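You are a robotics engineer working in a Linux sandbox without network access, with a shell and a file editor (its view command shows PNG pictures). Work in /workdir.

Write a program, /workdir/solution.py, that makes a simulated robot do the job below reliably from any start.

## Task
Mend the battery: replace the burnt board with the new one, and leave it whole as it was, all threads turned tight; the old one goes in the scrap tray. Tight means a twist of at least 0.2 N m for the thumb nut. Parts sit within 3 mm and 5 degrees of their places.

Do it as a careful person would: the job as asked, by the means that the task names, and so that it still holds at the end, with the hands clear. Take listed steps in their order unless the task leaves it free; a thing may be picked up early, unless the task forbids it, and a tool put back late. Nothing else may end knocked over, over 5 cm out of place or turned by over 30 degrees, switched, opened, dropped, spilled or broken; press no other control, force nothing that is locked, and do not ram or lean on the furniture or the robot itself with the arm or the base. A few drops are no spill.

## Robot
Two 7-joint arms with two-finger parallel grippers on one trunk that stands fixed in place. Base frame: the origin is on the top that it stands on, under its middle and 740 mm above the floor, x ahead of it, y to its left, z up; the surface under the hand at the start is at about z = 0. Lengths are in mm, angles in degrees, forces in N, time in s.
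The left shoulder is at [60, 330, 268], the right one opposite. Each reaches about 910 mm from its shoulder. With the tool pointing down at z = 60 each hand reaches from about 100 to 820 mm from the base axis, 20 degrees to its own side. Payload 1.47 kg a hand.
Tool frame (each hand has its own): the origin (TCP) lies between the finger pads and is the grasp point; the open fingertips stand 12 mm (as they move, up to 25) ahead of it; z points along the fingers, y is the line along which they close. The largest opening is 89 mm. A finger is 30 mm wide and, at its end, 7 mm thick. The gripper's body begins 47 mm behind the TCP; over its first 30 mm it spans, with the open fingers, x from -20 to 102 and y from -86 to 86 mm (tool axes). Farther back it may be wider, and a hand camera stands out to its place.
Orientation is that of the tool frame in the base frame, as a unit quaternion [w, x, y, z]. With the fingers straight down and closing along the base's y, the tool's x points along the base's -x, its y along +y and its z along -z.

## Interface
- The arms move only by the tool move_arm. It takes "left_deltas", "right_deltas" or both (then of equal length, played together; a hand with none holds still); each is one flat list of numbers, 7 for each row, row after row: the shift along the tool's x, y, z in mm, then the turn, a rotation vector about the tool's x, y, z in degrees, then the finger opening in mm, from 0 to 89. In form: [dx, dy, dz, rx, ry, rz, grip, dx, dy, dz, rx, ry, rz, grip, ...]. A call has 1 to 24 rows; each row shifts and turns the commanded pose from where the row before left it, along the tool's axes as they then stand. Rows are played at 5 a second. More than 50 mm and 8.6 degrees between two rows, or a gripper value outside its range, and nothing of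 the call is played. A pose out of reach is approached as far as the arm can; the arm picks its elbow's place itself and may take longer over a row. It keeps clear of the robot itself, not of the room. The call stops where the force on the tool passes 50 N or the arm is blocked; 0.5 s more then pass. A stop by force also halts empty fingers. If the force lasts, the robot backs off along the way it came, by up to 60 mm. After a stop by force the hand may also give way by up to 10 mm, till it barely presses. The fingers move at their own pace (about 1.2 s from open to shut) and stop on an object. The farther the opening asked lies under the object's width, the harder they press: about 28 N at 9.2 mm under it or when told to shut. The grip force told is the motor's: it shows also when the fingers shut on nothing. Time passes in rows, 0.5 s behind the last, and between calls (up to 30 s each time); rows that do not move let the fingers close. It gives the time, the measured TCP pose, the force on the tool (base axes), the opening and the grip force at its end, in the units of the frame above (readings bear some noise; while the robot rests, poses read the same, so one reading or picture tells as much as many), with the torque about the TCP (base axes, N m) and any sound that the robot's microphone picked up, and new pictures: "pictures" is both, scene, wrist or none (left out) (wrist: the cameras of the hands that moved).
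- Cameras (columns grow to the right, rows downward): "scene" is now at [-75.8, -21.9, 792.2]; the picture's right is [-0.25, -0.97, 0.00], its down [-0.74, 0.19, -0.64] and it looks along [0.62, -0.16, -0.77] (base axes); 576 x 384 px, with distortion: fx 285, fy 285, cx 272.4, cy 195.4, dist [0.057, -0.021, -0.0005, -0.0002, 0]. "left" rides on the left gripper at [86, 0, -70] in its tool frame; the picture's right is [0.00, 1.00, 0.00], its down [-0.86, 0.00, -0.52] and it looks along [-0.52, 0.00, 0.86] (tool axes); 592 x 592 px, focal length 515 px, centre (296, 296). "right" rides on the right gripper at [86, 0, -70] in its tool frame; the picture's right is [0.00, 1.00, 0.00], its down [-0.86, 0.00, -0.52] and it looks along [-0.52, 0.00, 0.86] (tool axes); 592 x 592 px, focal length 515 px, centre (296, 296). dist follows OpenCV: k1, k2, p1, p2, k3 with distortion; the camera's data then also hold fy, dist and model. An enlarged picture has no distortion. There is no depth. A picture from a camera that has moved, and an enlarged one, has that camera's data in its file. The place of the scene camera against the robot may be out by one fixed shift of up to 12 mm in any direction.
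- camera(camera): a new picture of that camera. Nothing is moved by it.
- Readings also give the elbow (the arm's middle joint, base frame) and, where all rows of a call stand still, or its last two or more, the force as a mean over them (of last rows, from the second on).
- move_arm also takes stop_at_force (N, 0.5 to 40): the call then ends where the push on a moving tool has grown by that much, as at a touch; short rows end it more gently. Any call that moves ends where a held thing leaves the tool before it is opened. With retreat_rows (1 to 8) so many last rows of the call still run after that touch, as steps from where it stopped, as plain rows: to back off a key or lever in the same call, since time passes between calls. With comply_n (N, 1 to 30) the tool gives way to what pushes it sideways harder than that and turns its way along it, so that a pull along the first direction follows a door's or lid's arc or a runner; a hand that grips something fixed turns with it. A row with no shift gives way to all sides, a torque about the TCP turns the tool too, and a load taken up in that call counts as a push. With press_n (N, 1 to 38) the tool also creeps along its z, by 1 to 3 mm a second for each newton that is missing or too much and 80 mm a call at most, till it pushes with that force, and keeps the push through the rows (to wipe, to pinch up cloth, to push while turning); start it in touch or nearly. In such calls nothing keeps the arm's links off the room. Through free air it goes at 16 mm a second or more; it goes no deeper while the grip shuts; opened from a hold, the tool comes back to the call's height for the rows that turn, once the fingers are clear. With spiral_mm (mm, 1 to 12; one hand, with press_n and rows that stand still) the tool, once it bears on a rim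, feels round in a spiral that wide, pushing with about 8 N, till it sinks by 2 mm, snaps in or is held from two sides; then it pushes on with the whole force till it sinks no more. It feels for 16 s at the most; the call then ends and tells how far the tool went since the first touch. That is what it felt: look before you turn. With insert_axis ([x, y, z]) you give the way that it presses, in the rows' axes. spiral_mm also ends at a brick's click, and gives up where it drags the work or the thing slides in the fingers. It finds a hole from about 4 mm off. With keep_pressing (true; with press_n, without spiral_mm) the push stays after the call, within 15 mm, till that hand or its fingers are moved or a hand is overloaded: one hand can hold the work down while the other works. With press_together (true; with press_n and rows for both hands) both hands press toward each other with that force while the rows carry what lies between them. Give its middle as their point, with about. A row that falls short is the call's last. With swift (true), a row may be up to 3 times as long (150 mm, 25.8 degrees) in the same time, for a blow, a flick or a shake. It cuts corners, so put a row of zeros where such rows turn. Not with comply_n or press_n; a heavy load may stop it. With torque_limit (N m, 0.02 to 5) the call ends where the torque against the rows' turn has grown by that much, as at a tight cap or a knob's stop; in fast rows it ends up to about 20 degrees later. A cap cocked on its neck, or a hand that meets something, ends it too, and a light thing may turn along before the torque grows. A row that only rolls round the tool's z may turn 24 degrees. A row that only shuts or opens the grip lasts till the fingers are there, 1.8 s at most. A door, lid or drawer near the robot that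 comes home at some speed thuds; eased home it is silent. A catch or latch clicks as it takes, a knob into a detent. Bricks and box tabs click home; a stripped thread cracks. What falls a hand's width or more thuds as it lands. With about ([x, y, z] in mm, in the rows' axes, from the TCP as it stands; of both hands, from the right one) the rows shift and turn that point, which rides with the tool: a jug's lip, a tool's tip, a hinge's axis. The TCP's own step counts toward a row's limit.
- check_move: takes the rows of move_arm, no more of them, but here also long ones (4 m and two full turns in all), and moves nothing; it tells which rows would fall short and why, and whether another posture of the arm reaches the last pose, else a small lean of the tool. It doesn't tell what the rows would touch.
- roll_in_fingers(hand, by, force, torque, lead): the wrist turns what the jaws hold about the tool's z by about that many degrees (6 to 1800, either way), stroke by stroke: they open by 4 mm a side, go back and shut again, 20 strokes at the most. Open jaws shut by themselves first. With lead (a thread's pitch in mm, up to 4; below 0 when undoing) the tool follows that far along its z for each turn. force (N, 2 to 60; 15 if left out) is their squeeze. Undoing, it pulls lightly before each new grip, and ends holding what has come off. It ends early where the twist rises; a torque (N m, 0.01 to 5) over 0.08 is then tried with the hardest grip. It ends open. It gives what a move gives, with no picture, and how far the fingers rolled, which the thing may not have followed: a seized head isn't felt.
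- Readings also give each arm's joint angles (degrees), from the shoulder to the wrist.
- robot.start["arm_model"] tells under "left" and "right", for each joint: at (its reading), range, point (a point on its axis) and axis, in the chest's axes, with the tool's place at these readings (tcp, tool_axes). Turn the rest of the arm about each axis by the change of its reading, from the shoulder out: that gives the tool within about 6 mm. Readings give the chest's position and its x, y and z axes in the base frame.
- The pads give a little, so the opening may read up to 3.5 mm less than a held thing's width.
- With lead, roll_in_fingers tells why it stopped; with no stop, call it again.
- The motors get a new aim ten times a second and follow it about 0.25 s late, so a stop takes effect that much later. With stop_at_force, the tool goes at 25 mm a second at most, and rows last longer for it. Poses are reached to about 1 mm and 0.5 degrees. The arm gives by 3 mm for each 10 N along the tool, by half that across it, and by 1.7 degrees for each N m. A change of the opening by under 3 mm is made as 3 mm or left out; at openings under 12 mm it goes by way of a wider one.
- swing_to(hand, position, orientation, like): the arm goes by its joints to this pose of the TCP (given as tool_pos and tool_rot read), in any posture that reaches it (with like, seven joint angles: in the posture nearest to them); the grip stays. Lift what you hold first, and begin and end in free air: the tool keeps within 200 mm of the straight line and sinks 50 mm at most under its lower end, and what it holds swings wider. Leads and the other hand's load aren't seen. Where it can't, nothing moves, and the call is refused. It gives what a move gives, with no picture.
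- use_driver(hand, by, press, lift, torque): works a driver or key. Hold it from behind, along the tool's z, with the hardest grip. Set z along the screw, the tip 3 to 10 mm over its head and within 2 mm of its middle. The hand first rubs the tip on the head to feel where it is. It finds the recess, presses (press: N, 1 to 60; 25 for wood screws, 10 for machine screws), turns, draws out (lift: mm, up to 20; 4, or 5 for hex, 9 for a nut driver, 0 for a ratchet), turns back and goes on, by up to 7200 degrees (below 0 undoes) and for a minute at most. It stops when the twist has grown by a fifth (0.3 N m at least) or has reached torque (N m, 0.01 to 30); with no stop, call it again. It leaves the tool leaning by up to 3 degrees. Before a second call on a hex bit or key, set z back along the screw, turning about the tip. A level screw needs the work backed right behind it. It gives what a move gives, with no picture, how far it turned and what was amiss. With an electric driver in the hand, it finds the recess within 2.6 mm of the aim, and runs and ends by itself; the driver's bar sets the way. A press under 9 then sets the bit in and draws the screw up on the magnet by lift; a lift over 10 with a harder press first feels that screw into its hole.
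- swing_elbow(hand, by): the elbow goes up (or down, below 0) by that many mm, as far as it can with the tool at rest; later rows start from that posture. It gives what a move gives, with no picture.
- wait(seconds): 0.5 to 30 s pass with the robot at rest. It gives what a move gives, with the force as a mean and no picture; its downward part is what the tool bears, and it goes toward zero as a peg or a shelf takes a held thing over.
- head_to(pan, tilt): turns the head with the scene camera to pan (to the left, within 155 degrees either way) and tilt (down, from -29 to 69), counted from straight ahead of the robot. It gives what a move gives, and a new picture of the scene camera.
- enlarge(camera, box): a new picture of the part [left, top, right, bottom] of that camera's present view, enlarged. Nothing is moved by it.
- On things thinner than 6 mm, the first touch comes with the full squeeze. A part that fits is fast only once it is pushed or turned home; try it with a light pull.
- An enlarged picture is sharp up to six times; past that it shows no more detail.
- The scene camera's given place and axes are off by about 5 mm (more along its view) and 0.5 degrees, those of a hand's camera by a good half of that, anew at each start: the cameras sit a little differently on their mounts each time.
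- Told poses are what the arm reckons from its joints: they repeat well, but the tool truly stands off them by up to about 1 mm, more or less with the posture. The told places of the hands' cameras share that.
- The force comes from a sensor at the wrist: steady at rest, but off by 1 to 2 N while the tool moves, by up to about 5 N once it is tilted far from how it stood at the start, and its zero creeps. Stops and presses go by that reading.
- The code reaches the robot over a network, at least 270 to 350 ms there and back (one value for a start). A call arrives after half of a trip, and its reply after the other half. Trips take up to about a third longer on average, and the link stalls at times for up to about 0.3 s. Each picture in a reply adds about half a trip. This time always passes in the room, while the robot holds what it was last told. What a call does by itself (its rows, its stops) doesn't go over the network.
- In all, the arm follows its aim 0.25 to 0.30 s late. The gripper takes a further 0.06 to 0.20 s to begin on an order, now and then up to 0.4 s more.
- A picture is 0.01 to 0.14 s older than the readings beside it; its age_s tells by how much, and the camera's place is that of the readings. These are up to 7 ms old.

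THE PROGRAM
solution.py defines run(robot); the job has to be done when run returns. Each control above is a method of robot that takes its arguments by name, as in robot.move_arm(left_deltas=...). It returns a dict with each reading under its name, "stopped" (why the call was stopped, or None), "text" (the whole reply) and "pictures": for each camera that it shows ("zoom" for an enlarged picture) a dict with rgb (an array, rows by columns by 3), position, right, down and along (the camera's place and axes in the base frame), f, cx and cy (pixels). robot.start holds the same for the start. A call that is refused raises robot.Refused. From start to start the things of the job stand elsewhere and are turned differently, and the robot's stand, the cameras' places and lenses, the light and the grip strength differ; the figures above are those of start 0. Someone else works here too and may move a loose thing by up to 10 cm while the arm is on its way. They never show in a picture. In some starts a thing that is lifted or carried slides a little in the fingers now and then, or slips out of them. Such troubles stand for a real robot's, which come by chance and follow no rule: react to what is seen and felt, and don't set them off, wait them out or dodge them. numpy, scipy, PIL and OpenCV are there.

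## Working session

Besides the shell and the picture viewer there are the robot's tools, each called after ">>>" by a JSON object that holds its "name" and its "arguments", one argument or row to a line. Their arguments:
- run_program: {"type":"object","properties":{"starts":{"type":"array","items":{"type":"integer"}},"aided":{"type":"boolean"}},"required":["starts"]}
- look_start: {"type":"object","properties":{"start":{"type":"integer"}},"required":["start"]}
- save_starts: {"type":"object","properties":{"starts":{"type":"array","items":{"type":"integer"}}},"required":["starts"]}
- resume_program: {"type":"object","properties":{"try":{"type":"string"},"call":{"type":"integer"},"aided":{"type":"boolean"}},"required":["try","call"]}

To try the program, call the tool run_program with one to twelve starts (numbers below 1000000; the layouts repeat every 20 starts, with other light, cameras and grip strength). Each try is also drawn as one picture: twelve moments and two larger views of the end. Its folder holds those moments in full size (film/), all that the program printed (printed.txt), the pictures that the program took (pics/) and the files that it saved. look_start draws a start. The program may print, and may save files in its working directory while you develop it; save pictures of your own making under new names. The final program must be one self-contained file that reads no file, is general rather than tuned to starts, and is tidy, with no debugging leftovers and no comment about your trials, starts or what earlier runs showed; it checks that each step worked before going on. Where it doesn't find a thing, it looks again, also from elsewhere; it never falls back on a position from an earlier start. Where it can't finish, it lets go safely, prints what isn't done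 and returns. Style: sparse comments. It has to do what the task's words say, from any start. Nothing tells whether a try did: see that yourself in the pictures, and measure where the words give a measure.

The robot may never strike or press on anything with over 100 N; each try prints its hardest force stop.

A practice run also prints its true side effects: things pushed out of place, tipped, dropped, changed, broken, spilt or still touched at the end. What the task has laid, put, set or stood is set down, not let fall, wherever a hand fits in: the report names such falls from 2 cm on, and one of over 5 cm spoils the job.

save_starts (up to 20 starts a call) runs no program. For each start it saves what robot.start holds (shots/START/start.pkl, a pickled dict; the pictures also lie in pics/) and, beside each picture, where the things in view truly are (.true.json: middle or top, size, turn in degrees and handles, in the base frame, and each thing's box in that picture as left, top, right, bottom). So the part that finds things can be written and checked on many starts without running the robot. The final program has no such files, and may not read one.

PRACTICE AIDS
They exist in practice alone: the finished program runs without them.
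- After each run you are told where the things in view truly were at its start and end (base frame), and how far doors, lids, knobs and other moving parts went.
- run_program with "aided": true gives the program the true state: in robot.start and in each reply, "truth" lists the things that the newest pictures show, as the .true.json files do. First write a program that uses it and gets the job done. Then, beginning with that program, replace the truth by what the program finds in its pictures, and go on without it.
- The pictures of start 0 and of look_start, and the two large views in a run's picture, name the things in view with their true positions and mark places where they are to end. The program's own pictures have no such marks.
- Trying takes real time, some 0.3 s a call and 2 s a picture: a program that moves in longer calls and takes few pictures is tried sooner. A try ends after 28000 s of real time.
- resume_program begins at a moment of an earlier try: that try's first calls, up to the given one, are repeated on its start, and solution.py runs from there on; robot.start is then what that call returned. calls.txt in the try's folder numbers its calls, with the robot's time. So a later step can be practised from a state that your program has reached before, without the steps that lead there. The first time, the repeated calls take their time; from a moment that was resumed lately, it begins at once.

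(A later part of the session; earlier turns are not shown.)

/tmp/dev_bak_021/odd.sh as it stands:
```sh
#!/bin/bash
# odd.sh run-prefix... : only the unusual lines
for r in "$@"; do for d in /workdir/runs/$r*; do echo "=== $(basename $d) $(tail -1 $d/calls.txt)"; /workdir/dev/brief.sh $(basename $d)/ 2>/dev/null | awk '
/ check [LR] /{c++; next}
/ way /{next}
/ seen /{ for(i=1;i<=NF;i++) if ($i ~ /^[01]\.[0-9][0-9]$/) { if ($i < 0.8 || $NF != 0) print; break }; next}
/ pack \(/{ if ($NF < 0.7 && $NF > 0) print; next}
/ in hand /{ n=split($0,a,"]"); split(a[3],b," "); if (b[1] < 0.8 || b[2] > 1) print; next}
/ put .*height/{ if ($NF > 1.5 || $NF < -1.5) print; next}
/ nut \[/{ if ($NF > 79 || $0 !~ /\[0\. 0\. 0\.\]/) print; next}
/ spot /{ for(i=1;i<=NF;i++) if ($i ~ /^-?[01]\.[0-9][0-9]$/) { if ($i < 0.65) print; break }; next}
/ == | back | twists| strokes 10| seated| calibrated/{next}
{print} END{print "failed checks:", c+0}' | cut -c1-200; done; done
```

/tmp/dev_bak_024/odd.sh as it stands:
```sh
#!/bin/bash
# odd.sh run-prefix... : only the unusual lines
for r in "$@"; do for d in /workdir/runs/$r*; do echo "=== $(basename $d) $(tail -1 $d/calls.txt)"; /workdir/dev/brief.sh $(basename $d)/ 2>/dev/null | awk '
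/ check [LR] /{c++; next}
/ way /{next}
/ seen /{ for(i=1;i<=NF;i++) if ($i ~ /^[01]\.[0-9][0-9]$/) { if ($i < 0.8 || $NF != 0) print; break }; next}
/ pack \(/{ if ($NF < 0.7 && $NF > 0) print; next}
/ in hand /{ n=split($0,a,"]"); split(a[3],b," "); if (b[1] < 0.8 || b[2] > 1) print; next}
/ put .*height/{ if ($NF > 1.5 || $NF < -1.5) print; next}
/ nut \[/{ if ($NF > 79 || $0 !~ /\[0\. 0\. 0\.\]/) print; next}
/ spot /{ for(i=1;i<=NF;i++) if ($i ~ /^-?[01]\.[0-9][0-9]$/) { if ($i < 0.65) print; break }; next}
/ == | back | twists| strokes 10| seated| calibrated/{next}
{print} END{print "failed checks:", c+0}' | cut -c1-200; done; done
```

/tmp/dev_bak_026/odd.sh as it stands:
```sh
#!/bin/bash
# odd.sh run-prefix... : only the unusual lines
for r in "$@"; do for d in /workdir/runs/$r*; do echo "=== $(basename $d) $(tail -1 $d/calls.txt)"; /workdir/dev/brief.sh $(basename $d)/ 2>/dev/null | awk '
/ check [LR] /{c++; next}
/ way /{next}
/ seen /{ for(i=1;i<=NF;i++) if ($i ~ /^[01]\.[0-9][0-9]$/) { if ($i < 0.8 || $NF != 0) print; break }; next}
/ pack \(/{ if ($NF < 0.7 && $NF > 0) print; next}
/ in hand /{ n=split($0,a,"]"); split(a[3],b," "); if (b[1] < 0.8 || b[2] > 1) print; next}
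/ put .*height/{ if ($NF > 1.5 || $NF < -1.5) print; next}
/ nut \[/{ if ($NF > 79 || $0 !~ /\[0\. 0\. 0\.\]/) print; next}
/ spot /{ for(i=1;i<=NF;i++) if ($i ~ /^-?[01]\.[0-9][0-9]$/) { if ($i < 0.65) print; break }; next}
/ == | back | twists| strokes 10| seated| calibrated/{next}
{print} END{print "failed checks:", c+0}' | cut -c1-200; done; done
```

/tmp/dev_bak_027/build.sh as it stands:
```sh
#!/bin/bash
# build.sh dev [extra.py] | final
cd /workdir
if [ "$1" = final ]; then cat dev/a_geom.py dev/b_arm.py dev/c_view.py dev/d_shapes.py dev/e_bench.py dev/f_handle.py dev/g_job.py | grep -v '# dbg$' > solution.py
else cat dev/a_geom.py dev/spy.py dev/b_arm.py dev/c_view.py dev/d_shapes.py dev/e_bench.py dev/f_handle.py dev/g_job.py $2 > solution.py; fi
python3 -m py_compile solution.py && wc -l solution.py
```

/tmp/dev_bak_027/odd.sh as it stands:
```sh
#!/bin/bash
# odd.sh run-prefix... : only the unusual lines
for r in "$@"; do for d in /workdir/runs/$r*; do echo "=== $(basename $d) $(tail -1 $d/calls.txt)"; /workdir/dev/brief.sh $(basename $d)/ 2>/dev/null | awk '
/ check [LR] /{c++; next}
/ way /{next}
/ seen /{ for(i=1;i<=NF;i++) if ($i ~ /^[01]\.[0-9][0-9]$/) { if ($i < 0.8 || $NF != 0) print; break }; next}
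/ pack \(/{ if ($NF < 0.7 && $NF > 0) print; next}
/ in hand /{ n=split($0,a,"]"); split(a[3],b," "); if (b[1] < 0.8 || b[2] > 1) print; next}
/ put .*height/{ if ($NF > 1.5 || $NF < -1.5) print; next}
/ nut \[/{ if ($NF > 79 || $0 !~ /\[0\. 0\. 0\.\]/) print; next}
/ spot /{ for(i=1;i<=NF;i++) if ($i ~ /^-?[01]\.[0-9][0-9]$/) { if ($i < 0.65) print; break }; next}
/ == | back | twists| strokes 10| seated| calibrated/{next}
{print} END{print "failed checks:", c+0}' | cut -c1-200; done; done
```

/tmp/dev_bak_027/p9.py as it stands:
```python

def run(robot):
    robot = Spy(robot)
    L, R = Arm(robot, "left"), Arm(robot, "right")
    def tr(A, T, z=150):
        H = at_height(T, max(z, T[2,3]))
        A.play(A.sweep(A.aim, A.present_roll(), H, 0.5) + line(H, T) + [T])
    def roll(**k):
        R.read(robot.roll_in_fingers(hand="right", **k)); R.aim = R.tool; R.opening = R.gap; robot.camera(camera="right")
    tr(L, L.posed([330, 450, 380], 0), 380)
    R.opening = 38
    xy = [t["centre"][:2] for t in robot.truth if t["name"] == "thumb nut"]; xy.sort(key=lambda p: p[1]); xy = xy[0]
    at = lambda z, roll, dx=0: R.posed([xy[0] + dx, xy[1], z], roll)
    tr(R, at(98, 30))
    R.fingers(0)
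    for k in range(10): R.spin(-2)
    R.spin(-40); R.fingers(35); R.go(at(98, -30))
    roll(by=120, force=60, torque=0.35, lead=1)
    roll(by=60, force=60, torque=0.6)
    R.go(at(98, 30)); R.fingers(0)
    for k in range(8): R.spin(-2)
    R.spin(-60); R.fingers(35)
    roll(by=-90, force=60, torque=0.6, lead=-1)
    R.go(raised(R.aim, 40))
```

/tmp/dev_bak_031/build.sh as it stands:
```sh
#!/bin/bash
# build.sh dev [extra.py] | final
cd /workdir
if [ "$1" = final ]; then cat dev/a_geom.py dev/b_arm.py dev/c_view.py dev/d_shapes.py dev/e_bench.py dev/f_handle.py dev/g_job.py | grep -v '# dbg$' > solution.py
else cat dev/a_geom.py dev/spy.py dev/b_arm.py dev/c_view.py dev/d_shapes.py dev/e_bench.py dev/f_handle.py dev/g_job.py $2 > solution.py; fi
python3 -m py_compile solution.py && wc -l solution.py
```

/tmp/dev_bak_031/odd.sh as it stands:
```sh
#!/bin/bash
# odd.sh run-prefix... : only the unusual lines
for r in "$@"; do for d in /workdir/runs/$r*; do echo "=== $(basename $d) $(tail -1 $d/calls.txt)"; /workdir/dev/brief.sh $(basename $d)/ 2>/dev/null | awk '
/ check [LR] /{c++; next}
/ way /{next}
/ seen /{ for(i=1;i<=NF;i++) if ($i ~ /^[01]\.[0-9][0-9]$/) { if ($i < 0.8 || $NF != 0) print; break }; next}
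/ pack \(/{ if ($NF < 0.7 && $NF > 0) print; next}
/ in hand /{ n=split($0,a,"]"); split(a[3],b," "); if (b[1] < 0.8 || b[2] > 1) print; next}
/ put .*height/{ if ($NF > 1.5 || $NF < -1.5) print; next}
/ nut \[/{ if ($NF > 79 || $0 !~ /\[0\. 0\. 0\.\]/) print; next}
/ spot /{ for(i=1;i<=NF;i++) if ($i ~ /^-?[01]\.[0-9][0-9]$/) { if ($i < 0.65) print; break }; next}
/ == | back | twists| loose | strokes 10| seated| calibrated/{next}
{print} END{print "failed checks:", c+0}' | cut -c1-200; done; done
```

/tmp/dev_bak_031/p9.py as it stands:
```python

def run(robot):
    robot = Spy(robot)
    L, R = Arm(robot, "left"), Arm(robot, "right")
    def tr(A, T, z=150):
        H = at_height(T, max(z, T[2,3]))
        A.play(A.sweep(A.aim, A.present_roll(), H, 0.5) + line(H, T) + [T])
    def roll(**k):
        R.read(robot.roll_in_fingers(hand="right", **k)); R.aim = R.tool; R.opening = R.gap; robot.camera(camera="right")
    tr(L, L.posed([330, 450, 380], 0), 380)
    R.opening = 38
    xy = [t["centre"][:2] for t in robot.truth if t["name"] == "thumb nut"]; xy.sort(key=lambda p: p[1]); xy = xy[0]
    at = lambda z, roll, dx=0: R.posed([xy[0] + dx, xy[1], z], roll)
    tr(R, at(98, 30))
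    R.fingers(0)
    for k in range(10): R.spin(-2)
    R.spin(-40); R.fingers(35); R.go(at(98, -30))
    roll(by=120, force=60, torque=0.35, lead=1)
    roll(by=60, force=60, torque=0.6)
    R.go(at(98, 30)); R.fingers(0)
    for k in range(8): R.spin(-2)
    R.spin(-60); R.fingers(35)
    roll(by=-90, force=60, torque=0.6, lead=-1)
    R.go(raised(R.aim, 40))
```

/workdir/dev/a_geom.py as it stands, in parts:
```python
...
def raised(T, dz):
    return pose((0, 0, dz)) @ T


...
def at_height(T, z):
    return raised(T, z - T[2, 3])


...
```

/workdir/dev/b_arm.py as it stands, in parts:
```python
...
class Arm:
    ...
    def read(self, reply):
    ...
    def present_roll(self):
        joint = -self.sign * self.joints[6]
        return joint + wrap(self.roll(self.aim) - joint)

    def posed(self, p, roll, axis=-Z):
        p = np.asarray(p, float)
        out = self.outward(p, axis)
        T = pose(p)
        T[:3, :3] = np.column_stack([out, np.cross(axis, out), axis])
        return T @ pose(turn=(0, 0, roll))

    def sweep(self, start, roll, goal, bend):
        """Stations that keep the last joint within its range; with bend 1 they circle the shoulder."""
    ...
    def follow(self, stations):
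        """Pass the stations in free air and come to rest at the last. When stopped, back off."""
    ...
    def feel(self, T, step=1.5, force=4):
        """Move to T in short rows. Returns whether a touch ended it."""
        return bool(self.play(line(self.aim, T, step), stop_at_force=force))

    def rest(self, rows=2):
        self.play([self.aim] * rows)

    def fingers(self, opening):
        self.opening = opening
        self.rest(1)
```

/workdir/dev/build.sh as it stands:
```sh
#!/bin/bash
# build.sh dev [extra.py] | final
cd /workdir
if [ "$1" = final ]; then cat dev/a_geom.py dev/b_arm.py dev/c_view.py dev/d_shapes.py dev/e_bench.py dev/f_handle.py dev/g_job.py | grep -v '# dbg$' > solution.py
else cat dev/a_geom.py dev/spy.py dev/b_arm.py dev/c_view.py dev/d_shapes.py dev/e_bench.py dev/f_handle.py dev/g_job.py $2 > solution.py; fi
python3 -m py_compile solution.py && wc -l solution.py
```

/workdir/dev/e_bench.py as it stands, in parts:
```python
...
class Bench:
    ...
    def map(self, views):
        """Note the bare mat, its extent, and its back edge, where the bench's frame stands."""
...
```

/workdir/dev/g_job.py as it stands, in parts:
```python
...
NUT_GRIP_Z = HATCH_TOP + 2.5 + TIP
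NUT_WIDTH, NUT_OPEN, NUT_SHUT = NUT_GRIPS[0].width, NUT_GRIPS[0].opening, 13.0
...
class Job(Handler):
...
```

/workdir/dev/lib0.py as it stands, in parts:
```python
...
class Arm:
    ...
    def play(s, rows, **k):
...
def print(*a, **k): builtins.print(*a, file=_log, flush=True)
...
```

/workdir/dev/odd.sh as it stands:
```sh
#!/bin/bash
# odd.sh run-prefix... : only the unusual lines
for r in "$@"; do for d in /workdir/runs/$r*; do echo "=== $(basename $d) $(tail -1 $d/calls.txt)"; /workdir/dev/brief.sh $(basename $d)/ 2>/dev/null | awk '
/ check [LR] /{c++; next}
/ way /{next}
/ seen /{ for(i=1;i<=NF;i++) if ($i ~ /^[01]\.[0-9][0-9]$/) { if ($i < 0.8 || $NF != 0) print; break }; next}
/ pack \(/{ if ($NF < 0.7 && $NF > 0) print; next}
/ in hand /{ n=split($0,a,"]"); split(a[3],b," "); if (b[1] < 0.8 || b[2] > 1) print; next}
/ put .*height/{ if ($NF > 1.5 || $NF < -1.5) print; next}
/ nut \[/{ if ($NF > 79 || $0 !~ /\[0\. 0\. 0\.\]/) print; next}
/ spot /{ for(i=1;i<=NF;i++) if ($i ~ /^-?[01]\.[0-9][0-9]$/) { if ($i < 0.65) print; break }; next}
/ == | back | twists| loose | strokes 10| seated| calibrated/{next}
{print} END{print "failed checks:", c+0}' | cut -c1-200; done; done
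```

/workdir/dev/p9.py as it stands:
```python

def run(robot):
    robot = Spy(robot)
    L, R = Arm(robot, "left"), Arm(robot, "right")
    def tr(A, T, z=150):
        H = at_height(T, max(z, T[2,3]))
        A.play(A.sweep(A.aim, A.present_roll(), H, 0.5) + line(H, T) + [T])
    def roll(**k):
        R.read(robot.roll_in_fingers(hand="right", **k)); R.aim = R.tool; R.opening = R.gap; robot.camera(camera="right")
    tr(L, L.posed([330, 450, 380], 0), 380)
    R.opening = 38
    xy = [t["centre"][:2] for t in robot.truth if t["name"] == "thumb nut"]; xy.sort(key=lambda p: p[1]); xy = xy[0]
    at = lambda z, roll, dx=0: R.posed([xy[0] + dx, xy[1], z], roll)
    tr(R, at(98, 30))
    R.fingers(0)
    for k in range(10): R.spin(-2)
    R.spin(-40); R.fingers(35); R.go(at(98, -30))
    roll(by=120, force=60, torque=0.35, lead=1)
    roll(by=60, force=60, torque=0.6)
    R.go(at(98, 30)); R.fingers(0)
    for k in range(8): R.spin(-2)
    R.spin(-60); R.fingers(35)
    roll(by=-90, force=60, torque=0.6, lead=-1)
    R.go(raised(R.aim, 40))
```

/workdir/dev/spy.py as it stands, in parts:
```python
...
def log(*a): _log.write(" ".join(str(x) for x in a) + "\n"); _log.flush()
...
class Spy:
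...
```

>>> {"name": "run_program", "arguments": {
  "starts": [220,221,222,224,229,230,233,234,235,237,238,239],
  "aided": true
}}

```text
start 220: the program ran to its end; ended at 711 s after 348 calls; force stops 0; side effects: none; picture: runs/034_start220/film.png
truly, at the start (base frame, mm): new board middle [386.0, -210.0, 8.0], turned 16.0 degrees; service hatch middle [570.0, -40.0, 79.0], turned 0.0 degrees; thumb nut middle [500.0, -40.0, 79.0], turned 0.0 degrees; thumb nut middle [640.0, -40.0, 79.0], turned 0.0 degrees; scrap top [873.0, -109.0, 4.0], turned 27.0 degrees; scooter pack middle [540.0, -40.0, 44.0], turned 0.0 degrees; leaflet middle [661.0, 206.0, 133.0], turned -16.0 degrees
truly, at the end (base frame, mm): service hatch middle [570.0, -40.0, 78.0], turned 0.0 degrees; thumb nut middle [499.0, -40.0, 79.0], turned 19.0 degrees; thumb nut middle [639.0, -40.0, 79.0], turned 27.0 degrees; burnt board middle [873.0, -109.0, 12.0], turned 26.0 degrees; scrap top [873.0, -109.0, 4.0], turned 27.0 degrees; scooter pack middle [539.0, -40.0, 44.0], turned 0.0 degrees; leaflet middle [661.0, 206.0, 133.0], turned -16.0 degrees; scrap tray middle [873.0, -109.0, 15.0], turned 27.0 degrees
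The new board is in, the pack is closed with both nuts tight, and the burnt board is in the tray.

start 221: the program ran to its end; ended at 876 s after 458 calls; force stops 0; side effects: none; picture: runs/034_start221/film.png
truly, at the start (base frame, mm): new board middle [249.0, 224.0, 8.0], turned -23.0 degrees; service hatch middle [160.0, -20.0, 79.0], turned -90.0 degrees; thumb nut middle [160.0, 50.0, 79.0], turned -90.0 degrees; thumb nut middle [160.0, -90.0, 79.0], turned -90.0 degrees; scrap top [226.0, -312.0, 4.0], turned -69.0 degrees; leaflet middle [458.0, 0.0, 133.0], turned -83.0 degrees; scrap tray middle [226.0, -312.0, 15.0], turned -69.0 degrees; scooter pack middle [160.0, 10.0, 44.0], turned -90.0 degrees
truly, at the end (base frame, mm): service hatch middle [159.0, -21.0, 78.0], turned -90.0 degrees; thumb nut middle [159.0, 49.0, 79.0], turned -73.0 degrees; thumb nut middle [159.0, -91.0, 79.0], turned -71.0 degrees; burnt board middle [225.0, -310.0, 12.0], turned -69.0 degrees; scrap top [226.0, -312.0, 4.0], turned -69.0 degrees; scooter pack middle [159.0, 9.0, 44.0], turned -90.0 degrees; leaflet middle [458.0, 0.0, 133.0], turned -83.0 degrees; scrap tray middle [226.0, -312.0, 15.0], turned -69.0 degrees
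The new board is in, the pack is closed with both nuts tight, and the burnt board is in the tray.

start 222: the program ran to its end; ended at 830 s after 401 calls; force stops 0; side effects: none; picture: runs/034_start222/film.png
truly, at the start (base frame, mm): new board middle [170.0, 247.0, 8.0], turned 87.0 degrees; service hatch middle [260.0, -70.0, 79.0], turned -90.0 degrees; thumb nut middle [260.0, 0.0, 79.0], turned -90.0 degrees; thumb nut middle [260.0, -140.0, 79.0], turned -90.0 degrees; scrap top [327.0, -346.0, 4.0], turned -123.0 degrees; leaflet middle [555.0, -210.0, 133.0], turned -84.0 degrees; scrap tray middle [327.0, -346.0, 15.0], turned -123.0 degrees; scooter pack middle [260.0, -40.0, 44.0], turned -90.0 degrees
truly, at the end (base frame, mm): service hatch middle [261.0, -70.0, 78.0], turned -90.0 degrees; thumb nut middle [261.0, -1.0, 79.0], turned -92.0 degrees; thumb nut middle [261.0, -141.0, 79.0], turned -76.0 degrees; burnt board middle [332.0, -339.0, 12.0], turned 57.0 degrees; scrap top [327.0, -346.0, 4.0], turned -123.0 degrees; scooter pack middle [261.0, -41.0, 44.0], turned -90.0 degrees; leaflet middle [555.0, -210.0, 133.0], turned -84.0 degrees; scrap tray middle [327.0, -346.0, 15.0], turned -123.0 degrees
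The new board is in, the pack is closed with both nuts tight, and the burnt board is in the tray.

start 224: the program ran to its end; ended at 798 s after 386 calls; force stops 0; side effects: none; picture: runs/034_start224/film.png
truly, at the start (base frame, mm): new board middle [43.0, 207.0, 8.0], turned -151.0 degrees; service hatch middle [260.0, -20.0, 79.0], turned -90.0 degrees; thumb nut middle [260.0, 50.0, 79.0], turned -90.0 degrees; thumb nut middle [260.0, -90.0, 79.0], turned -90.0 degrees; scrap top [268.0, -262.0, 4.0], turned -79.0 degrees; leaflet middle [565.0, -12.0, 133.0], turned -78.0 degrees; scooter pack middle [260.0, 10.0, 44.0], turned -90.0 degrees; scrap tray middle [268.0, -262.0, 15.0], turned -79.0 degrees
truly, at the end (base frame, mm): new board middle [259.0, -21.0, 58.0], turned -90.0 degrees; service hatch middle [260.0, -21.0, 78.0], turned -90.0 degrees; thumb nut middle [259.0, 49.0, 79.0], turned 7.0 degrees; thumb nut middle [259.0, -91.0, 79.0], turned -74.0 degrees; burnt board middle [267.0, -256.0, 12.0], turned -79.0 degrees; scrap top [268.0, -262.0, 4.0], turned -79.0 degrees; scooter pack middle [259.0, 9.0, 44.0], turned -90.0 degrees; leaflet middle [565.0, -12.0, 133.0], turned -78.0 degrees; scrap tray middle [268.0, -262.0, 15.0], turned -79.0 degrees
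The new board is in, the pack is closed with both nuts tight, and the burnt board is in the tray.

start 229: the program ran to its end; ended at 717 s after 344 calls; force stops 0; side effects: none; picture: runs/034_start229/film.png
truly, at the start (base frame, mm): new board middle [242.0, -164.0, 8.0], turned -152.0 degrees; service hatch middle [570.0, -40.0, 79.0], turned 0.0 degrees; thumb nut middle [500.0, -40.0, 79.0], turned 0.0 degrees; thumb nut middle [640.0, -40.0, 79.0], turned 0.0 degrees; scrap top [806.0, -163.0, 4.0], turned 32.0 degrees; scooter pack middle [540.0, -40.0, 44.0], turned 0.0 degrees; leaflet middle [742.0, 205.0, 133.0], turned 1.0 degrees
truly, at the end (base frame, mm): service hatch middle [569.0, -41.0, 78.0], turned 0.0 degrees; thumb nut middle [500.0, -40.0, 79.0], turned 17.0 degrees; thumb nut middle [640.0, -40.0, 79.0], turned 26.0 degrees; burnt board middle [800.0, -167.0, 12.0], turned 32.0 degrees; scrap top [806.0, -163.0, 4.0], turned 32.0 degrees; scooter pack middle [540.0, -40.0, 44.0], turned 0.0 degrees; leaflet middle [742.0, 205.0, 133.0], turned 1.0 degrees; scrap tray middle [806.0, -163.0, 15.0], turned 32.0 degrees
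The new board is in, the pack is closed with both nuts tight, and the burnt board is in the tray.

start 230: the program ran to its end; ended at 728 s after 336 calls; force stops 0; side effects: none; picture: runs/034_start230/film.png
truly, at the start (base frame, mm): new board middle [271.0, -40.0, 8.0], turned -142.0 degrees; service hatch middle [570.0, -40.0, 79.0], turned 0.0 degrees; thumb nut middle [500.0, -40.0, 79.0], turned 0.0 degrees; thumb nut middle [640.0, -40.0, 79.0], turned 0.0 degrees; scrap top [872.0, -102.0, 4.0], turned -4.0 degrees; leaflet middle [563.0, 204.0, 133.0], turned 14.0 degrees; scooter pack middle [540.0, -40.0, 44.0], turned 0.0 degrees
truly, at the end (base frame, mm): service hatch middle [571.0, -39.0, 78.0], turned 0.0 degrees; thumb nut middle [501.0, -40.0, 79.0], turned 21.0 degrees; thumb nut middle [641.0, -40.0, 79.0], turned 26.0 degrees; burnt board middle [858.0, -111.0, 12.0], turned -4.0 degrees; scrap top [872.0, -102.0, 4.0], turned -4.0 degrees; scooter pack middle [541.0, -40.0, 44.0], turned 0.0 degrees; leaflet middle [563.0, 204.0, 133.0], turned 14.0 degrees; scrap tray middle [872.0, -102.0, 15.0], turned -4.0 degrees
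The new board is in, the pack is closed with both nuts tight, and the burnt board is in the tray.

start 233: the program ran to its end; ended at 837 s after 387 calls; force stops 0; side effects: none; picture: runs/034_start233/film.png
truly, at the start (base frame, mm): new board middle [241.0, 285.0, 8.0], turned -114.0 degrees; service hatch middle [260.0, 30.0, 79.0], turned -90.0 degrees; thumb nut middle [260.0, 100.0, 79.0], turned -90.0 degrees; thumb nut middle [260.0, -40.0, 79.0], turned -90.0 degrees; scrap top [272.0, -278.0, 4.0], turned -69.0 degrees; leaflet middle [512.0, -76.0, 133.0], turned -81.0 degrees; scooter pack middle [260.0, 60.0, 44.0], turned -90.0 degrees; scrap tray middle [272.0, -278.0, 15.0], turned -69.0 degrees
truly, at the end (base frame, mm): service hatch middle [260.0, 30.0, 78.0], turned -90.0 degrees; thumb nut middle [260.0, 100.0, 79.0], turned -82.0 degrees; thumb nut middle [260.0, -40.0, 79.0], turned -64.0 degrees; burnt board middle [273.0, -279.0, 12.0], turned -69.0 degrees; scrap top [272.0, -278.0, 4.0], turned -69.0 degrees; scooter pack middle [260.0, 60.0, 44.0], turned -90.0 degrees; leaflet middle [512.0, -76.0, 133.0], turned -81.0 degrees; scrap tray middle [272.0, -278.0, 15.0], turned -69.0 degrees
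The new board is in, the pack is closed with both nuts tight, and the burnt board is in the tray.

start 234: the program ran to its end; ended at 902 s after 441 calls; force stops 0; side effects: none; picture: runs/034_start234/film.png
truly, at the start (base frame, mm): new board middle [186.0, 286.0, 8.0], turned 72.0 degrees; service hatch middle [260.0, 30.0, 79.0], turned -90.0 degrees; thumb nut middle [260.0, 100.0, 79.0], turned -90.0 degrees; thumb nut middle [260.0, -40.0, 79.0], turned -90.0 degrees; scrap top [250.0, -250.0, 4.0], turned -82.0 degrees; leaflet middle [515.0, -17.0, 133.0], turned -105.0 degrees; scooter pack middle [260.0, 60.0, 44.0], turned -90.0 degrees; scrap tray middle [250.0, -250.0, 15.0], turned -82.0 degrees
truly, at the end (base frame, mm): service hatch middle [259.0, 30.0, 78.0], turned -90.0 degrees; thumb nut middle [260.0, 99.0, 79.0], turned -21.0 degrees; thumb nut middle [260.0, -41.0, 79.0], turned 28.0 degrees; burnt board middle [248.0, -240.0, 12.0], turned -82.0 degrees; scrap top [250.0, -250.0, 4.0], turned -82.0 degrees; scooter pack middle [260.0, 59.0, 44.0], turned -90.0 degrees; leaflet middle [515.0, -17.0, 133.0], turned -105.0 degrees; scrap tray middle [250.0, -250.0, 15.0], turned -82.0 degrees
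The new board is in, the pack is closed with both nuts tight, and the burnt board is in the tray.

start 235: the program ran to its end; ended at 975 s after 535 calls; force stops 0; side effects: none; picture: runs/034_start235/film.png
truly, at the start (base frame, mm): new board middle [157.0, 210.0, 8.0], turned -151.0 degrees; service hatch middle [260.0, -70.0, 79.0], turned -90.0 degrees; thumb nut middle [260.0, 0.0, 79.0], turned -90.0 degrees; thumb nut middle [260.0, -140.0, 79.0], turned -90.0 degrees; scrap top [260.0, -329.0, 4.0], turned -99.0 degrees; leaflet middle [544.0, -130.0, 133.0], turned -84.0 degrees; scooter pack middle [260.0, -40.0, 44.0], turned -90.0 degrees; scrap tray middle [260.0, -329.0, 15.0], turned -99.0 degrees
truly, at the end (base frame, mm): service hatch middle [260.0, -71.0, 78.0], turned -90.0 degrees; thumb nut middle [259.0, 0.0, 79.0], turned -73.0 degrees; thumb nut middle [259.0, -140.0, 79.0], turned 75.0 degrees; burnt board middle [261.0, -323.0, 12.0], turned -99.0 degrees; scrap top [260.0, -329.0, 4.0], turned -99.0 degrees; scooter pack middle [259.0, -40.0, 44.0], turned -90.0 degrees; leaflet middle [544.0, -130.0, 133.0], turned -84.0 degrees; scrap tray middle [260.0, -329.0, 15.0], turned -99.0 degrees
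The new board is in, the pack is closed with both nuts tight, and the burnt board is in the tray.

start 237: the program ran to its end; ended at 893 s after 484 calls; force stops 0; side effects: none; picture: runs/034_start237/film.png
truly, at the start (base frame, mm): new board middle [204.0, 217.0, 8.0], turned 25.0 degrees; service hatch middle [260.0, -170.0, 79.0], turned -90.0 degrees; thumb nut middle [260.0, -100.0, 79.0], turned -90.0 degrees; thumb nut middle [260.0, -240.0, 79.0], turned -90.0 degrees; leaflet middle [453.0, -125.0, 133.0], turned -96.0 degrees; scooter pack middle [260.0, -140.0, 44.0], turned -90.0 degrees
truly, at the end (base frame, mm): service hatch middle [260.0, -170.0, 78.0], turned -90.0 degrees; thumb nut middle [261.0, -99.0, 79.0], turned -76.0 degrees; thumb nut middle [261.0, -239.0, 79.0], turned -73.0 degrees; burnt board middle [171.0, -477.0, 12.0], turned 76.0 degrees; scrap top [170.0, -478.0, 4.0], turned -104.0 degrees; scooter pack middle [261.0, -139.0, 44.0], turned -90.0 degrees; leaflet middle [453.0, -125.0, 133.0], turned -96.0 degrees; scrap tray middle [170.0, -478.0, 15.0], turned -104.0 degrees
The new board is in, the pack is closed with both nuts tight, and the burnt board is in the tray.

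start 238: the program ran to its end; ended at 885 s after 475 calls; force stops 0; side effects: none; picture: runs/034_start238/film.png
truly, at the start (base frame, mm): service hatch middle [260.0, 130.0, 79.0], turned -90.0 degrees; thumb nut middle [260.0, 200.0, 79.0], turned -90.0 degrees; thumb nut middle [260.0, 60.0, 79.0], turned -90.0 degrees; scrap top [152.0, -72.0, 4.0], turned -86.0 degrees; leaflet middle [506.0, 106.0, 133.0], turned -91.0 degrees; scooter pack middle [260.0, 160.0, 44.0], turned -90.0 degrees; scrap tray middle [152.0, -72.0, 15.0], turned -86.0 degrees
truly, at the end (base frame, mm): service hatch middle [260.0, 129.0, 78.0], turned -90.0 degrees; thumb nut middle [259.0, 199.0, 79.0], turned 11.0 degrees; thumb nut middle [259.0, 59.0, 79.0], turned -78.0 degrees; burnt board middle [152.0, -71.0, 12.0], turned -86.0 degrees; scrap top [152.0, -72.0, 4.0], turned -86.0 degrees; scooter pack middle [259.0, 159.0, 44.0], turned -90.0 degrees; leaflet middle [506.0, 106.0, 133.0], turned -91.0 degrees; scrap tray middle [152.0, -72.0, 15.0], turned -86.0 degrees
The new board is in, the pack is closed with both nuts tight, and the burnt board is in the tray.

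start 239: the program ran to its end; ended at 782 s after 363 calls; force stops 0; side effects: none; picture: runs/034_start239/film.png
truly, at the start (base frame, mm): new board middle [246.0, 323.0, 8.0], turned -79.0 degrees; service hatch middle [260.0, 30.0, 79.0], turned -90.0 degrees; thumb nut middle [260.0, 100.0, 79.0], turned -90.0 degrees; thumb nut middle [260.0, -40.0, 79.0], turned -90.0 degrees; scrap top [262.0, -259.0, 4.0], turned -123.0 degrees; leaflet middle [527.0, 44.0, 133.0], turned -94.0 degrees; scooter pack middle [260.0, 60.0, 44.0], turned -90.0 degrees; scrap tray middle [262.0, -259.0, 15.0], turned -123.0 degrees
truly, at the end (base frame, mm): service hatch middle [260.0, 29.0, 78.0], turned -90.0 degrees; thumb nut middle [259.0, 99.0, 79.0], turned -20.0 degrees; thumb nut middle [259.0, -41.0, 79.0], turned -66.0 degrees; burnt board middle [261.0, -262.0, 12.0], turned -123.0 degrees; scrap top [262.0, -259.0, 4.0], turned -123.0 degrees; scooter pack middle [259.0, 59.0, 44.0], turned -90.0 degrees; leaflet middle [527.0, 44.0, 133.0], turned -94.0 degrees; scrap tray middle [262.0, -259.0, 15.0], turned -123.0 degrees
The new board is in, the pack is closed with both nuts tight, and the burnt board is in the tray.
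```

```bash
cd /workdir; dev/odd.sh 034 | grep -v "turns 6.0\|turns 5.9\|closed 0.9\|closed 1.0" | cut -c1-150; for d in runs/034*; do grep "twists" $d/log.txt | python3 -c "
import sys,re
print('$d'[-3:], [max(map(float,re.findall(r'-?\d+\.\d*',l))) for l in sys.stdin], end='; ')"; grep -o "(newboa[^)]*)" $d/log.txt | tail -1; done
```

```text
=== 034_start220 348 711.1 s move_arm
#149 in hand burnt board [-0.41 -0.74 0.92] [-0.35 0.99 0.03] 0.83 6 (835.7 -116.0 62.6|22.8 1.0)
#152 in hand burnt board [0.44 0.63 0.38] [-0.19 0.5 0.08] 0.89 6 (836.7 -128.1 61.4|26.5 0.6)
#155 put burnt board [0. 0. 0.] height 2.50
#293 in hand thumb nut [-1.78 0.96 -0.23] [-0.24 -0.45 -0. ] 0.78 6 (640.5 -43.7 148.4|-123.6 0.5)
failed checks: 0
=== 034_start221 458 875.5 s move_arm
#119 in hand thumb nut [-0.17 0.05 0.49] [-0.11 0. 0. ] 0.81 6 (260.0 0.5 71.5|0.1 0.2)
#334 MISSING thumb nut
failed checks: 4
=== 034_start222 401 830.3 s move_arm
#242 in hand hatch [-1.14 -0.44 0.34] [0.02 0.08 0.03] 0.76 6 (262.7 -71.5 139.6|-89.8 0.2)
#260 MISSING thumb nut
failed checks: 4
=== 034_start224 386 797.3 s move_arm
#76 in hand thumb nut [-0.46 -0.1 0.09] [-0.11 -0.08 0. ] 0.81 6 (379.4 -80.0 70.7|0.2 0.1)
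#118 in hand thumb nut [-0.16 0.64 -0.07] [-0.14 -0.29 -0. ] 0.82 6 (399.9 -0.4 69.7|90.2 0.4)
#204 seen new board 0.60 (259.5 -21.0 49.7|-90.0 0.0) 0
#223 in hand hatch [-1.56 0.62 0.34] [-0.11 0.17 -0.03] 0.77 6 (255.8 -21.2 139.3|-90.0 0.4)
#245 move_ R t503 n24 g13.2 p[337.8,-27.2,159.6] yaw69.3 tilt0.4 q[28,-6,18,135,2,50,-23] F[0.1,0.1,-0.2] Mz0.01 gap13.2/0 heard: thud / stopped in ro
#245 MISSING thumb nut
failed checks: 8
=== 034_start229 344 717.0 s move_arm
#169 in hand new board [ 0.69 -0.45 -0.52] [-0.34 0.12 0.12] 0.92 2 (550.0 -39.2 116.9|-0.1 0.4)
#192 in hand hatch [-0.08 0.54 -0.17] [-0.42 0.2 0.01] 0.78 6 (567.3 -39.4 139.1|0.1 0.2)
#282 in hand thumb nut [1.9 0.38 0.5 ] [ 0.86 -0.4 0. ] 0.82 6 (636.1 -37.1 148.3|-122.8 1.1)
#289 nut [0. 0. 0.] height 79.96
failed checks: 0
=== 034_start230 336 727.6 s move_arm
#145 in hand burnt board [-0.41 -0.06 0.88] [-0.08 -0.1 -0.03] 0.81 6 (809.7 -87.7 62.6|-4.3 0.1)
#148 in hand burnt board [ 0.08 -0.11 0.08] [-0.15 -0.01 -0.01] 0.81 6 (814.9 -107.8 62.5|-4.4 0.2)
#281 in hand thumb nut [-0.35 -0.41 0.47] [ 0.21 -0.42 0. ] 0.75 6 (642.4 -40.3 148.7|-123.7 0.5)
failed checks: 0
=== 034_start233 387 836.8 s move_arm
#196 MISSING new board
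failed checks: 0
=== 034_start234 441 902.2 s move_arm
#81 put thumb nut [0. 0. 0.] height 3.34
#170 move_ L t383 n10 g6.0 p[255.9,-190.3,134.1] yaw-83.0 tilt0.2 q[68,22,0,104,0,54,-13] F[-0.3,-0.1,0.6] Mz-0.01 gap6.4/0 stopped in row 7 (left han
#170 MISSING burnt board
#220 move_ R {'stop_at_force': 12} t466 n5 g17.0 p[187.8,284.9,52.5] yaw-17.9 tilt14.9 q[45,49,38,87,-16,51,100] F[0.3,-0.2,-0.3] Mz-0.01 gap17.2/0 st
#220 MISSING new board
#255 seen new board 0.60 (259.8 29.2 50.3|-89.6 0.0) 0
failed checks: 16
=== 034_start235 535 974.5 s move_arm
#253 put new board [0. 0. 0.] height 1.72
#362 move_ R t667 n2 g13.2 p[379.7,-219.4,82.7] yaw89.7 tilt0.1 q[-15,-11,36,154,11,35,-79] F[0.0,0.3,0.2] Mz0.01 gap13.2/0 stopped in row 2 (right ha
#362 MISSING thumb nut
#366 seen thumb nut 1.00 (422.7 -216.3 0.0|-0.0 0.0) 1
#369 seen thumb nut 0.86 (422.7 -216.9 0.1|-0.0 0.0) 1
#377 move_ R t693 n2 g13.2 p[417.9,-225.3,82.9] yaw59.9 tilt56.9 q[5,-1,-11,159,98,50,-153] F[-0.4,0.6,0.9] Mz-0.06 gap12.8/0 stopped in row 2 (right 
#377 MISSING thumb nut
#381 seen thumb nut 1.00 (423.7 -217.3 0.0|-0.0 0.0) 1
#404 seen thumb nut 0.86 (423.5 -217.2 0.1|-0.0 0.0) 1
#422 seen thumb nut 0.84 (414.4 201.2 -0.1|-178.6 0.0) 2
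#426 seen thumb nut 0.93 (413.7 201.2 -0.1|-178.8 0.0) 2
#456 move_ R t815 n2 g13.2 p[391.3,193.5,82.1] yaw-0.1 tilt0.0 q[-86,-49,130,86,40,63,35] F[0.0,0.0,0.3] Mz0.01 gap12.8/0 stopped in row 2 (right hand
#456 MISSING thumb nut
#510 turns 6.18
#533 closed 0.88
failed checks: 70
=== 034_start237 484 893.1 s move_arm
#1 spot scrap tray 0.12 (684.0 -280.0 0.0|175.7 0.0)
#250 in hand burnt board [-0.67 0.6 -0.07] [-0.3 -0.17 0.04] 0.82 6 (96.1 -139.8 58.6|-150.1 0.5)
#330 in hand hatch [ 0.22 -0.86 -0.39] [-0.26 0.02 -0.12] 0.77 6 (255.5 -168.3 137.8|-90.2 0.5)
failed checks: 56
=== 034_start238 475 884.7 s move_arm
#1 spot new board 0.49 (693.0 160.3 0.0|-111.7 0.0)
#135 in hand thumb nut [-0.55 -0.06 0.65] [0.02 0.87 0. ] 0.57 6 (279.6 -80.5 70.4|0.5 0.9)
#358 nut [0. 0. 0.] height 79.44
failed checks: 75
=== 034_start239 363 781.6 s move_arm
#216 in hand hatch [-1.08 0.29 -0.2 ] [ 0.25 0.13 -0.11] 0.82 6 (259.2 27.3 136.0|-90.0 0.2)
failed checks: 0
220 [0.34, 0.32]; (newboa,[569,-40,58],0,0)
221 [0.24, 0.22, 0.28, 0.24, 0.21, 0.2, 0.23]; (newboa,[159,-21,58],-90,0)
222 [0.31, 0.37]; (newboa,[261,-70,58],-90,0)
224 [0.41, 0.37]; (newboa,[259,-21,58],-90,0)
229 [0.3, 0.3]; (newboa,[569,-39,58],0,0)
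230 [0.31, 0.3]; (newboa,[571,-40,58],0,0)
233 [0.3, 0.29]; (newboa,[260,30,58],-90,0)
234 [0.25, 0.25, 0.3]; (newboa,[259,29,58],-90,0)
235 [0.33, 0.31]; (newboa,[260,-71,58],-90,0)
237 [0.33, 0.32]; (newboa,[261,-169,58],-90,0)
238 [0.31, 0.34]; (newboa,[260,129,58],-90,0)
239 [0.35, 0.3]; (newboa,[259,29,58],-90,0)
```

```bash
cd /workdir; grep "twists\|loose" runs/034_start221/log.txt; grep -h "twists" runs/034_start234/log.txt;  grep -m3 "g0.0" runs/034_start221/log.txt | cut -c1-170
```

```text
   loose [ 0.14  0.15  0.1  -0.01 -0.05 -0.01 -0.   -0.    0.01 -0.01]
   loose [ 0.01  0.2   0.16  0.17  0.12  0.08 -0.01  0.01  0.01  0.03  0.03  0.03  0.03]
   twists [0.02 0.06 0.18 0.23 0.16 0.12 0.07 0.06 0.   0.14 0.24 0.16 0.13 0.11]
   twists [ 0.1   0.22  0.18  0.14  0.15  0.07  0.06 -0.01  0.16  0.22  0.22  0.19  0.14  0.07]
   twists [0.26 0.17 0.14 0.12 0.1  0.07 0.08 0.2  0.28 0.17 0.14 0.11 0.11 0.04]
   twists [ 0.    0.06  0.11  0.18  0.13  0.12  0.11  0.08 -0.01  0.08  0.23  0.24  0.21  0.14]
   twists [-0.04  0.09  0.21  0.18  0.18  0.13  0.01  0.06  0.05  0.15  0.21  0.05  0.15  0.09]
   twists [ 0.07  0.2   0.13  0.17  0.13  0.09  0.06  0.    0.18  0.2   0.15  0.12  0.08 -0.03]
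   twists [ 0.23  0.14  0.12  0.08  0.08  0.05  0.1   0.23  0.19  0.16  0.13  0.1   0.07 -0.01]
   twists [0.04 0.09 0.25 0.21 0.14 0.14 0.09 0.06 0.   0.09 0.22 0.14 0.14 0.05]
   twists [0.18 0.25 0.2  0.19 0.11 0.11 0.06 0.03 0.21 0.23 0.19 0.17 0.12 0.09]
   twists [0.03 0.06 0.11 0.14 0.12 0.07 0.03 0.14 0.17 0.27 0.3  0.21 0.18 0.15]
#48 move_ R  t78 n1 g0.0 p[159.4,50.4,98.6] yaw-43.5 tilt0.3 q[41,-2,34,143,2,38,116] F[0.6,0.1,0.8] Mz-0.02 gap25.2/20 
#49 move_ R  t79 n1 g0.0 p[159.4,50.3,98.5] yaw-40.2 tilt0.3 q[41,-2,33,143,2,38,113] F[0.4,0.7,0.2] Mz-0.14 gap25.2/20 
#50 move_ R  t80 n1 g0.0 p[159.4,50.2,98.5] yaw-35.7 tilt0.3 q[41,-2,33,143,2,38,108] F[0.4,0.8,0.0] Mz-0.15 gap25.2/20 
```

```bash
cd /workdir; grep -l roll_in_fingers dev/*.py; cat dev/x_tilt.py | head -20; tail -8 runs/034_start221/calls.txt; grep -n "^#4[45]" runs/034_start221/log.txt | tail -9 | cut -c1-160; grep -n "twists" -B1 runs/034_start221/log.txt | cut -c1-130 | head -12; grep -h -o "g0.0 .*gap2[56].[0-9]/[0-9]*" runs/0{26,27,31,33,34}*/log.txt | sed 's/.*\///' | sort -n | uniq -c | tr '\n' ' '
```

```text
dev/lib0.py
dev/p9.py


def _set_askew(self, thing, base, local, z):
    """test of the recovery: set a thing down badly on purpose, let the real code find it"""
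    goals = [Goal(0, base, at_height(local, z))]
    way = self.take(thing, goals); arm = way.arm
    g = self.bring_over(arm, goals)
    arm.follow([raised(g.pose @ arm.grip.pose, 14)])
    arm.feel(raised(arm.aim, -20))
    self.let_go(arm)
    log("== askew", thing.name)
    self.find(thing)

def _undo(self):
    for nut, x in zip(self.bench.nuts, STUDS_X):
        arm, rolls = self.choose_stroke(nut, x)
        arm.opening = NUT_OPEN
        r = rolls[-1] - 40
        arm.follow([self.over_stud(arm, x, NUT_GRIP_Z + 22, r)]); arm.feel(raised(arm.aim, -22), 4, 8)
        zero, tw = arm.twist, []; arm.fingers(0.0)
451 865.4 s move_arm
452 866.8 s move_arm
453 868.2 s swing_elbow
454 868.5 s check_move
455 870.4 s move_arm
456 871.4 s move_arm
457 874.3 s move_arm
458 875.5 s move_arm
826:#450 move_ R  t864 n1 g0.0 p[158.0,-90.8,97.5] yaw8.3 tilt0.1 q[38,-35,33,167,26,46,40] F[1.2,-2.5,0.2] Mz-0.03 gap25.2/20 
828:#451 move_ R  t865 n1 g36.0 p[158.0,-90.3,98.9] yaw8.1 tilt0.1 q[38,-35,33,167,26,46,40] F[0.2,0.1,-0.1] Mz-0.01 gap35.6/0 
829:#452 move_ R  t867 n3 g36.0 p[157.7,-90.7,169.1] yaw8.1 tilt0.1 q[38,-45,28,160,22,63,40] F[0.1,0.1,0.1] Mz-0.01 gap35.6/0 
831:#453 swing R {'by': 300} t868 n0 g p[157.7,-90.9,168.8] yaw8.1 tilt0.2 q[55,-41,12,161,9,60,51] F[0.4,0.1,0.2] Mz-0.01 gap35.3/0 right hand out of reach, ap
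832:#454 check R ok
833:#455 move_ R  t870 n5 g89.0 p[158.3,-20.4,239.9] yaw12.9 tilt0.1 q[56,-30,13,142,7,67,52] F[0.2,0.1,0.0] Mz-0.01 gap88.7/0 
834:#456 move_ R {'pictures': 'wrist'} t871 n1 g89.0 p[158.3,-20.6,239.8] yaw12.9 tilt0.2 q[56,-30,13,142,7,67,52] F[0.2,0.1,0.0] Mz-0.02 gap88.7/0 
872:#457 move_ R  t874 n1 g89.0 p[158.3,-20.6,239.8] yaw12.9 tilt0.2 q[56,-30,13,142,7,67,52] F[0.2,0.0,0.0] Mz-0.01 gap88.7/0 
873:#458 move_ R  t876 n2 g89.0 p[158.1,-20.7,250.8] yaw12.9 tilt0.1 q[56,-30,13,140,7,69,52] F[0.2,0.0,0.1] Mz-0.01 gap88.7/0 
546-#289 move_ R  t608 n1 g0.0 p[158.9,50.0,99.0] yaw139.8 tilt0.0 q[41,-2,34,143,2,39,-66] F[0.1,-0.2,0.4] Mz0.11 gap25.9/20 
547:   twists [0.02 0.06 0.18 0.23 0.16 0.12 0.07 0.06 0.   0.14 0.24 0.16 0.13 0.11]
--
565-#306 move_ R  t629 n1 g0.0 p[159.3,49.8,97.9] yaw103.8 tilt0.3 q[39,-2,35,143,2,38,-30] F[1.6,1.2,-4.0] Mz0.06 gap25.9/20 
566:   twists [ 0.1   0.22  0.18  0.14  0.15  0.07  0.06 -0.01  0.16  0.22  0.22  0.19  0.14  0.07]
--
584-#323 move_ R  t650 n1 g0.0 p[159.4,49.0,97.5] yaw67.3 tilt0.1 q[38,-2,37,143,2,38,6] F[3.4,0.4,-3.2] Mz0.03 gap25.6/20 
585:   twists [0.26 0.17 0.14 0.12 0.1  0.07 0.08 0.2  0.28 0.17 0.14 0.11 0.11 0.04]
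--
769-#399 move_ R  t804 n1 g0.0 p[158.5,-89.4,97.6] yaw116.4 tilt0.1 q[58,-30,11,168,8,42,-54] F[4.3,2.9,0.3] Mz0.13 gap25.6/21 
770:   twists [ 0.    0.06  0.11  0.18  0.13  0.12  0.11  0.08 -0.01  0.08  0.23  0.24  0.21  0.14]
--
      7 19     123 20      57 21     196 22      87 23      84 24       9 25      28 26      97 27    1466 28      24 29 
```

```bash
cd /workdir; grep -n roll_in dev/p9.py | cut -c1-200; cat > dev/x_undo.py <<'EOF'


def run(robot):
    robot = Spy(robot); job = Job(robot); arm = job.arms[1]
    arm.first_tool = arm.tool
    def go(T):
        arm.follow(arm.sweep(arm.aim, arm.present_roll(), T, 0))
    def undo(p, r):
        arm.opening = NUT_OPEN
        go(arm.posed([*p, 170], r)); arm.follow([arm.posed([*p, NUT_GRIP_Z + 22], r)]); arm.feel(raised(arm.aim, -22), 4, 8)
        arm.rest(3); zero = arm.twist; arm.fingers(0.0); tw = []
        for k in range(1, 19):
            arm.play([arm.posed([*p, NUT_GRIP_Z], r - k)] * 3); tw.append(zero - arm.twist)
        log("UNDO", p, np.array(tw), [x["yaw"] for x in robot.truth if "nut" in x["name"]])
    for p in ((158.5, -90.5), (159.2, 49.8)):
        undo(p, 20)
        if p[1] > 0:
            r = robot.roll_in_fingers(hand="right", by=90, force=60, torque=0.4, lead=1.0); arm.read(r); arm.aim = arm.tool
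            log("ROLL", r["text"][-600:])
            arm.opening = NUT_OPEN; arm.follow([at_height(arm.aim, 170)])
            undo(p, 20)
        arm.fingers(NUT_OPEN); arm.follow([at_height(arm.aim, 170)])
EOF
dev/build.sh dev dev/x_undo.py
```

```text
9:        R.read(robot.roll_in_fingers(hand="right", **k)); R.aim = R.tool; R.opening = R.gap; robot.camera(camera="right")
1728 solution.py
```

>>> {"name": "resume_program", "arguments": {
  "try": "034_start221",
  "call": 458,
  "aided": true
}}

```text
start 221: the program ran to its end; ended at 996 s after 75 calls; force stops 0; side effects: none; picture: runs/035_start221/film.png
truly, at the start (base frame, mm): new board middle [249.0, 224.0, 8.0], turned -23.0 degrees; service hatch middle [160.0, -20.0, 79.0], turned -90.0 degrees; thumb nut middle [160.0, 50.0, 79.0], turned -90.0 degrees; thumb nut middle [160.0, -90.0, 79.0], turned -90.0 degrees; scrap top [226.0, -312.0, 4.0], turned -69.0 degrees; leaflet middle [458.0, 0.0, 133.0], turned -83.0 degrees; scrap tray middle [226.0, -312.0, 15.0], turned -69.0 degrees; scooter pack middle [160.0, 10.0, 44.0], turned -90.0 degrees
truly, at the end (base frame, mm): service hatch middle [159.0, -20.0, 78.0], turned -90.0 degrees; thumb nut middle [159.0, 50.0, 79.0], turned -64.0 degrees; thumb nut middle [159.0, -90.0, 79.0], turned -70.0 degrees; burnt board middle [225.0, -310.0, 12.0], turned -69.0 degrees; scrap top [226.0, -312.0, 4.0], turned -69.0 degrees; scooter pack middle [159.0, 10.0, 44.0], turned -90.0 degrees; leaflet middle [458.0, 0.0, 133.0], turned -83.0 degrees; scrap tray middle [226.0, -312.0, 15.0], turned -69.0 degrees
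```

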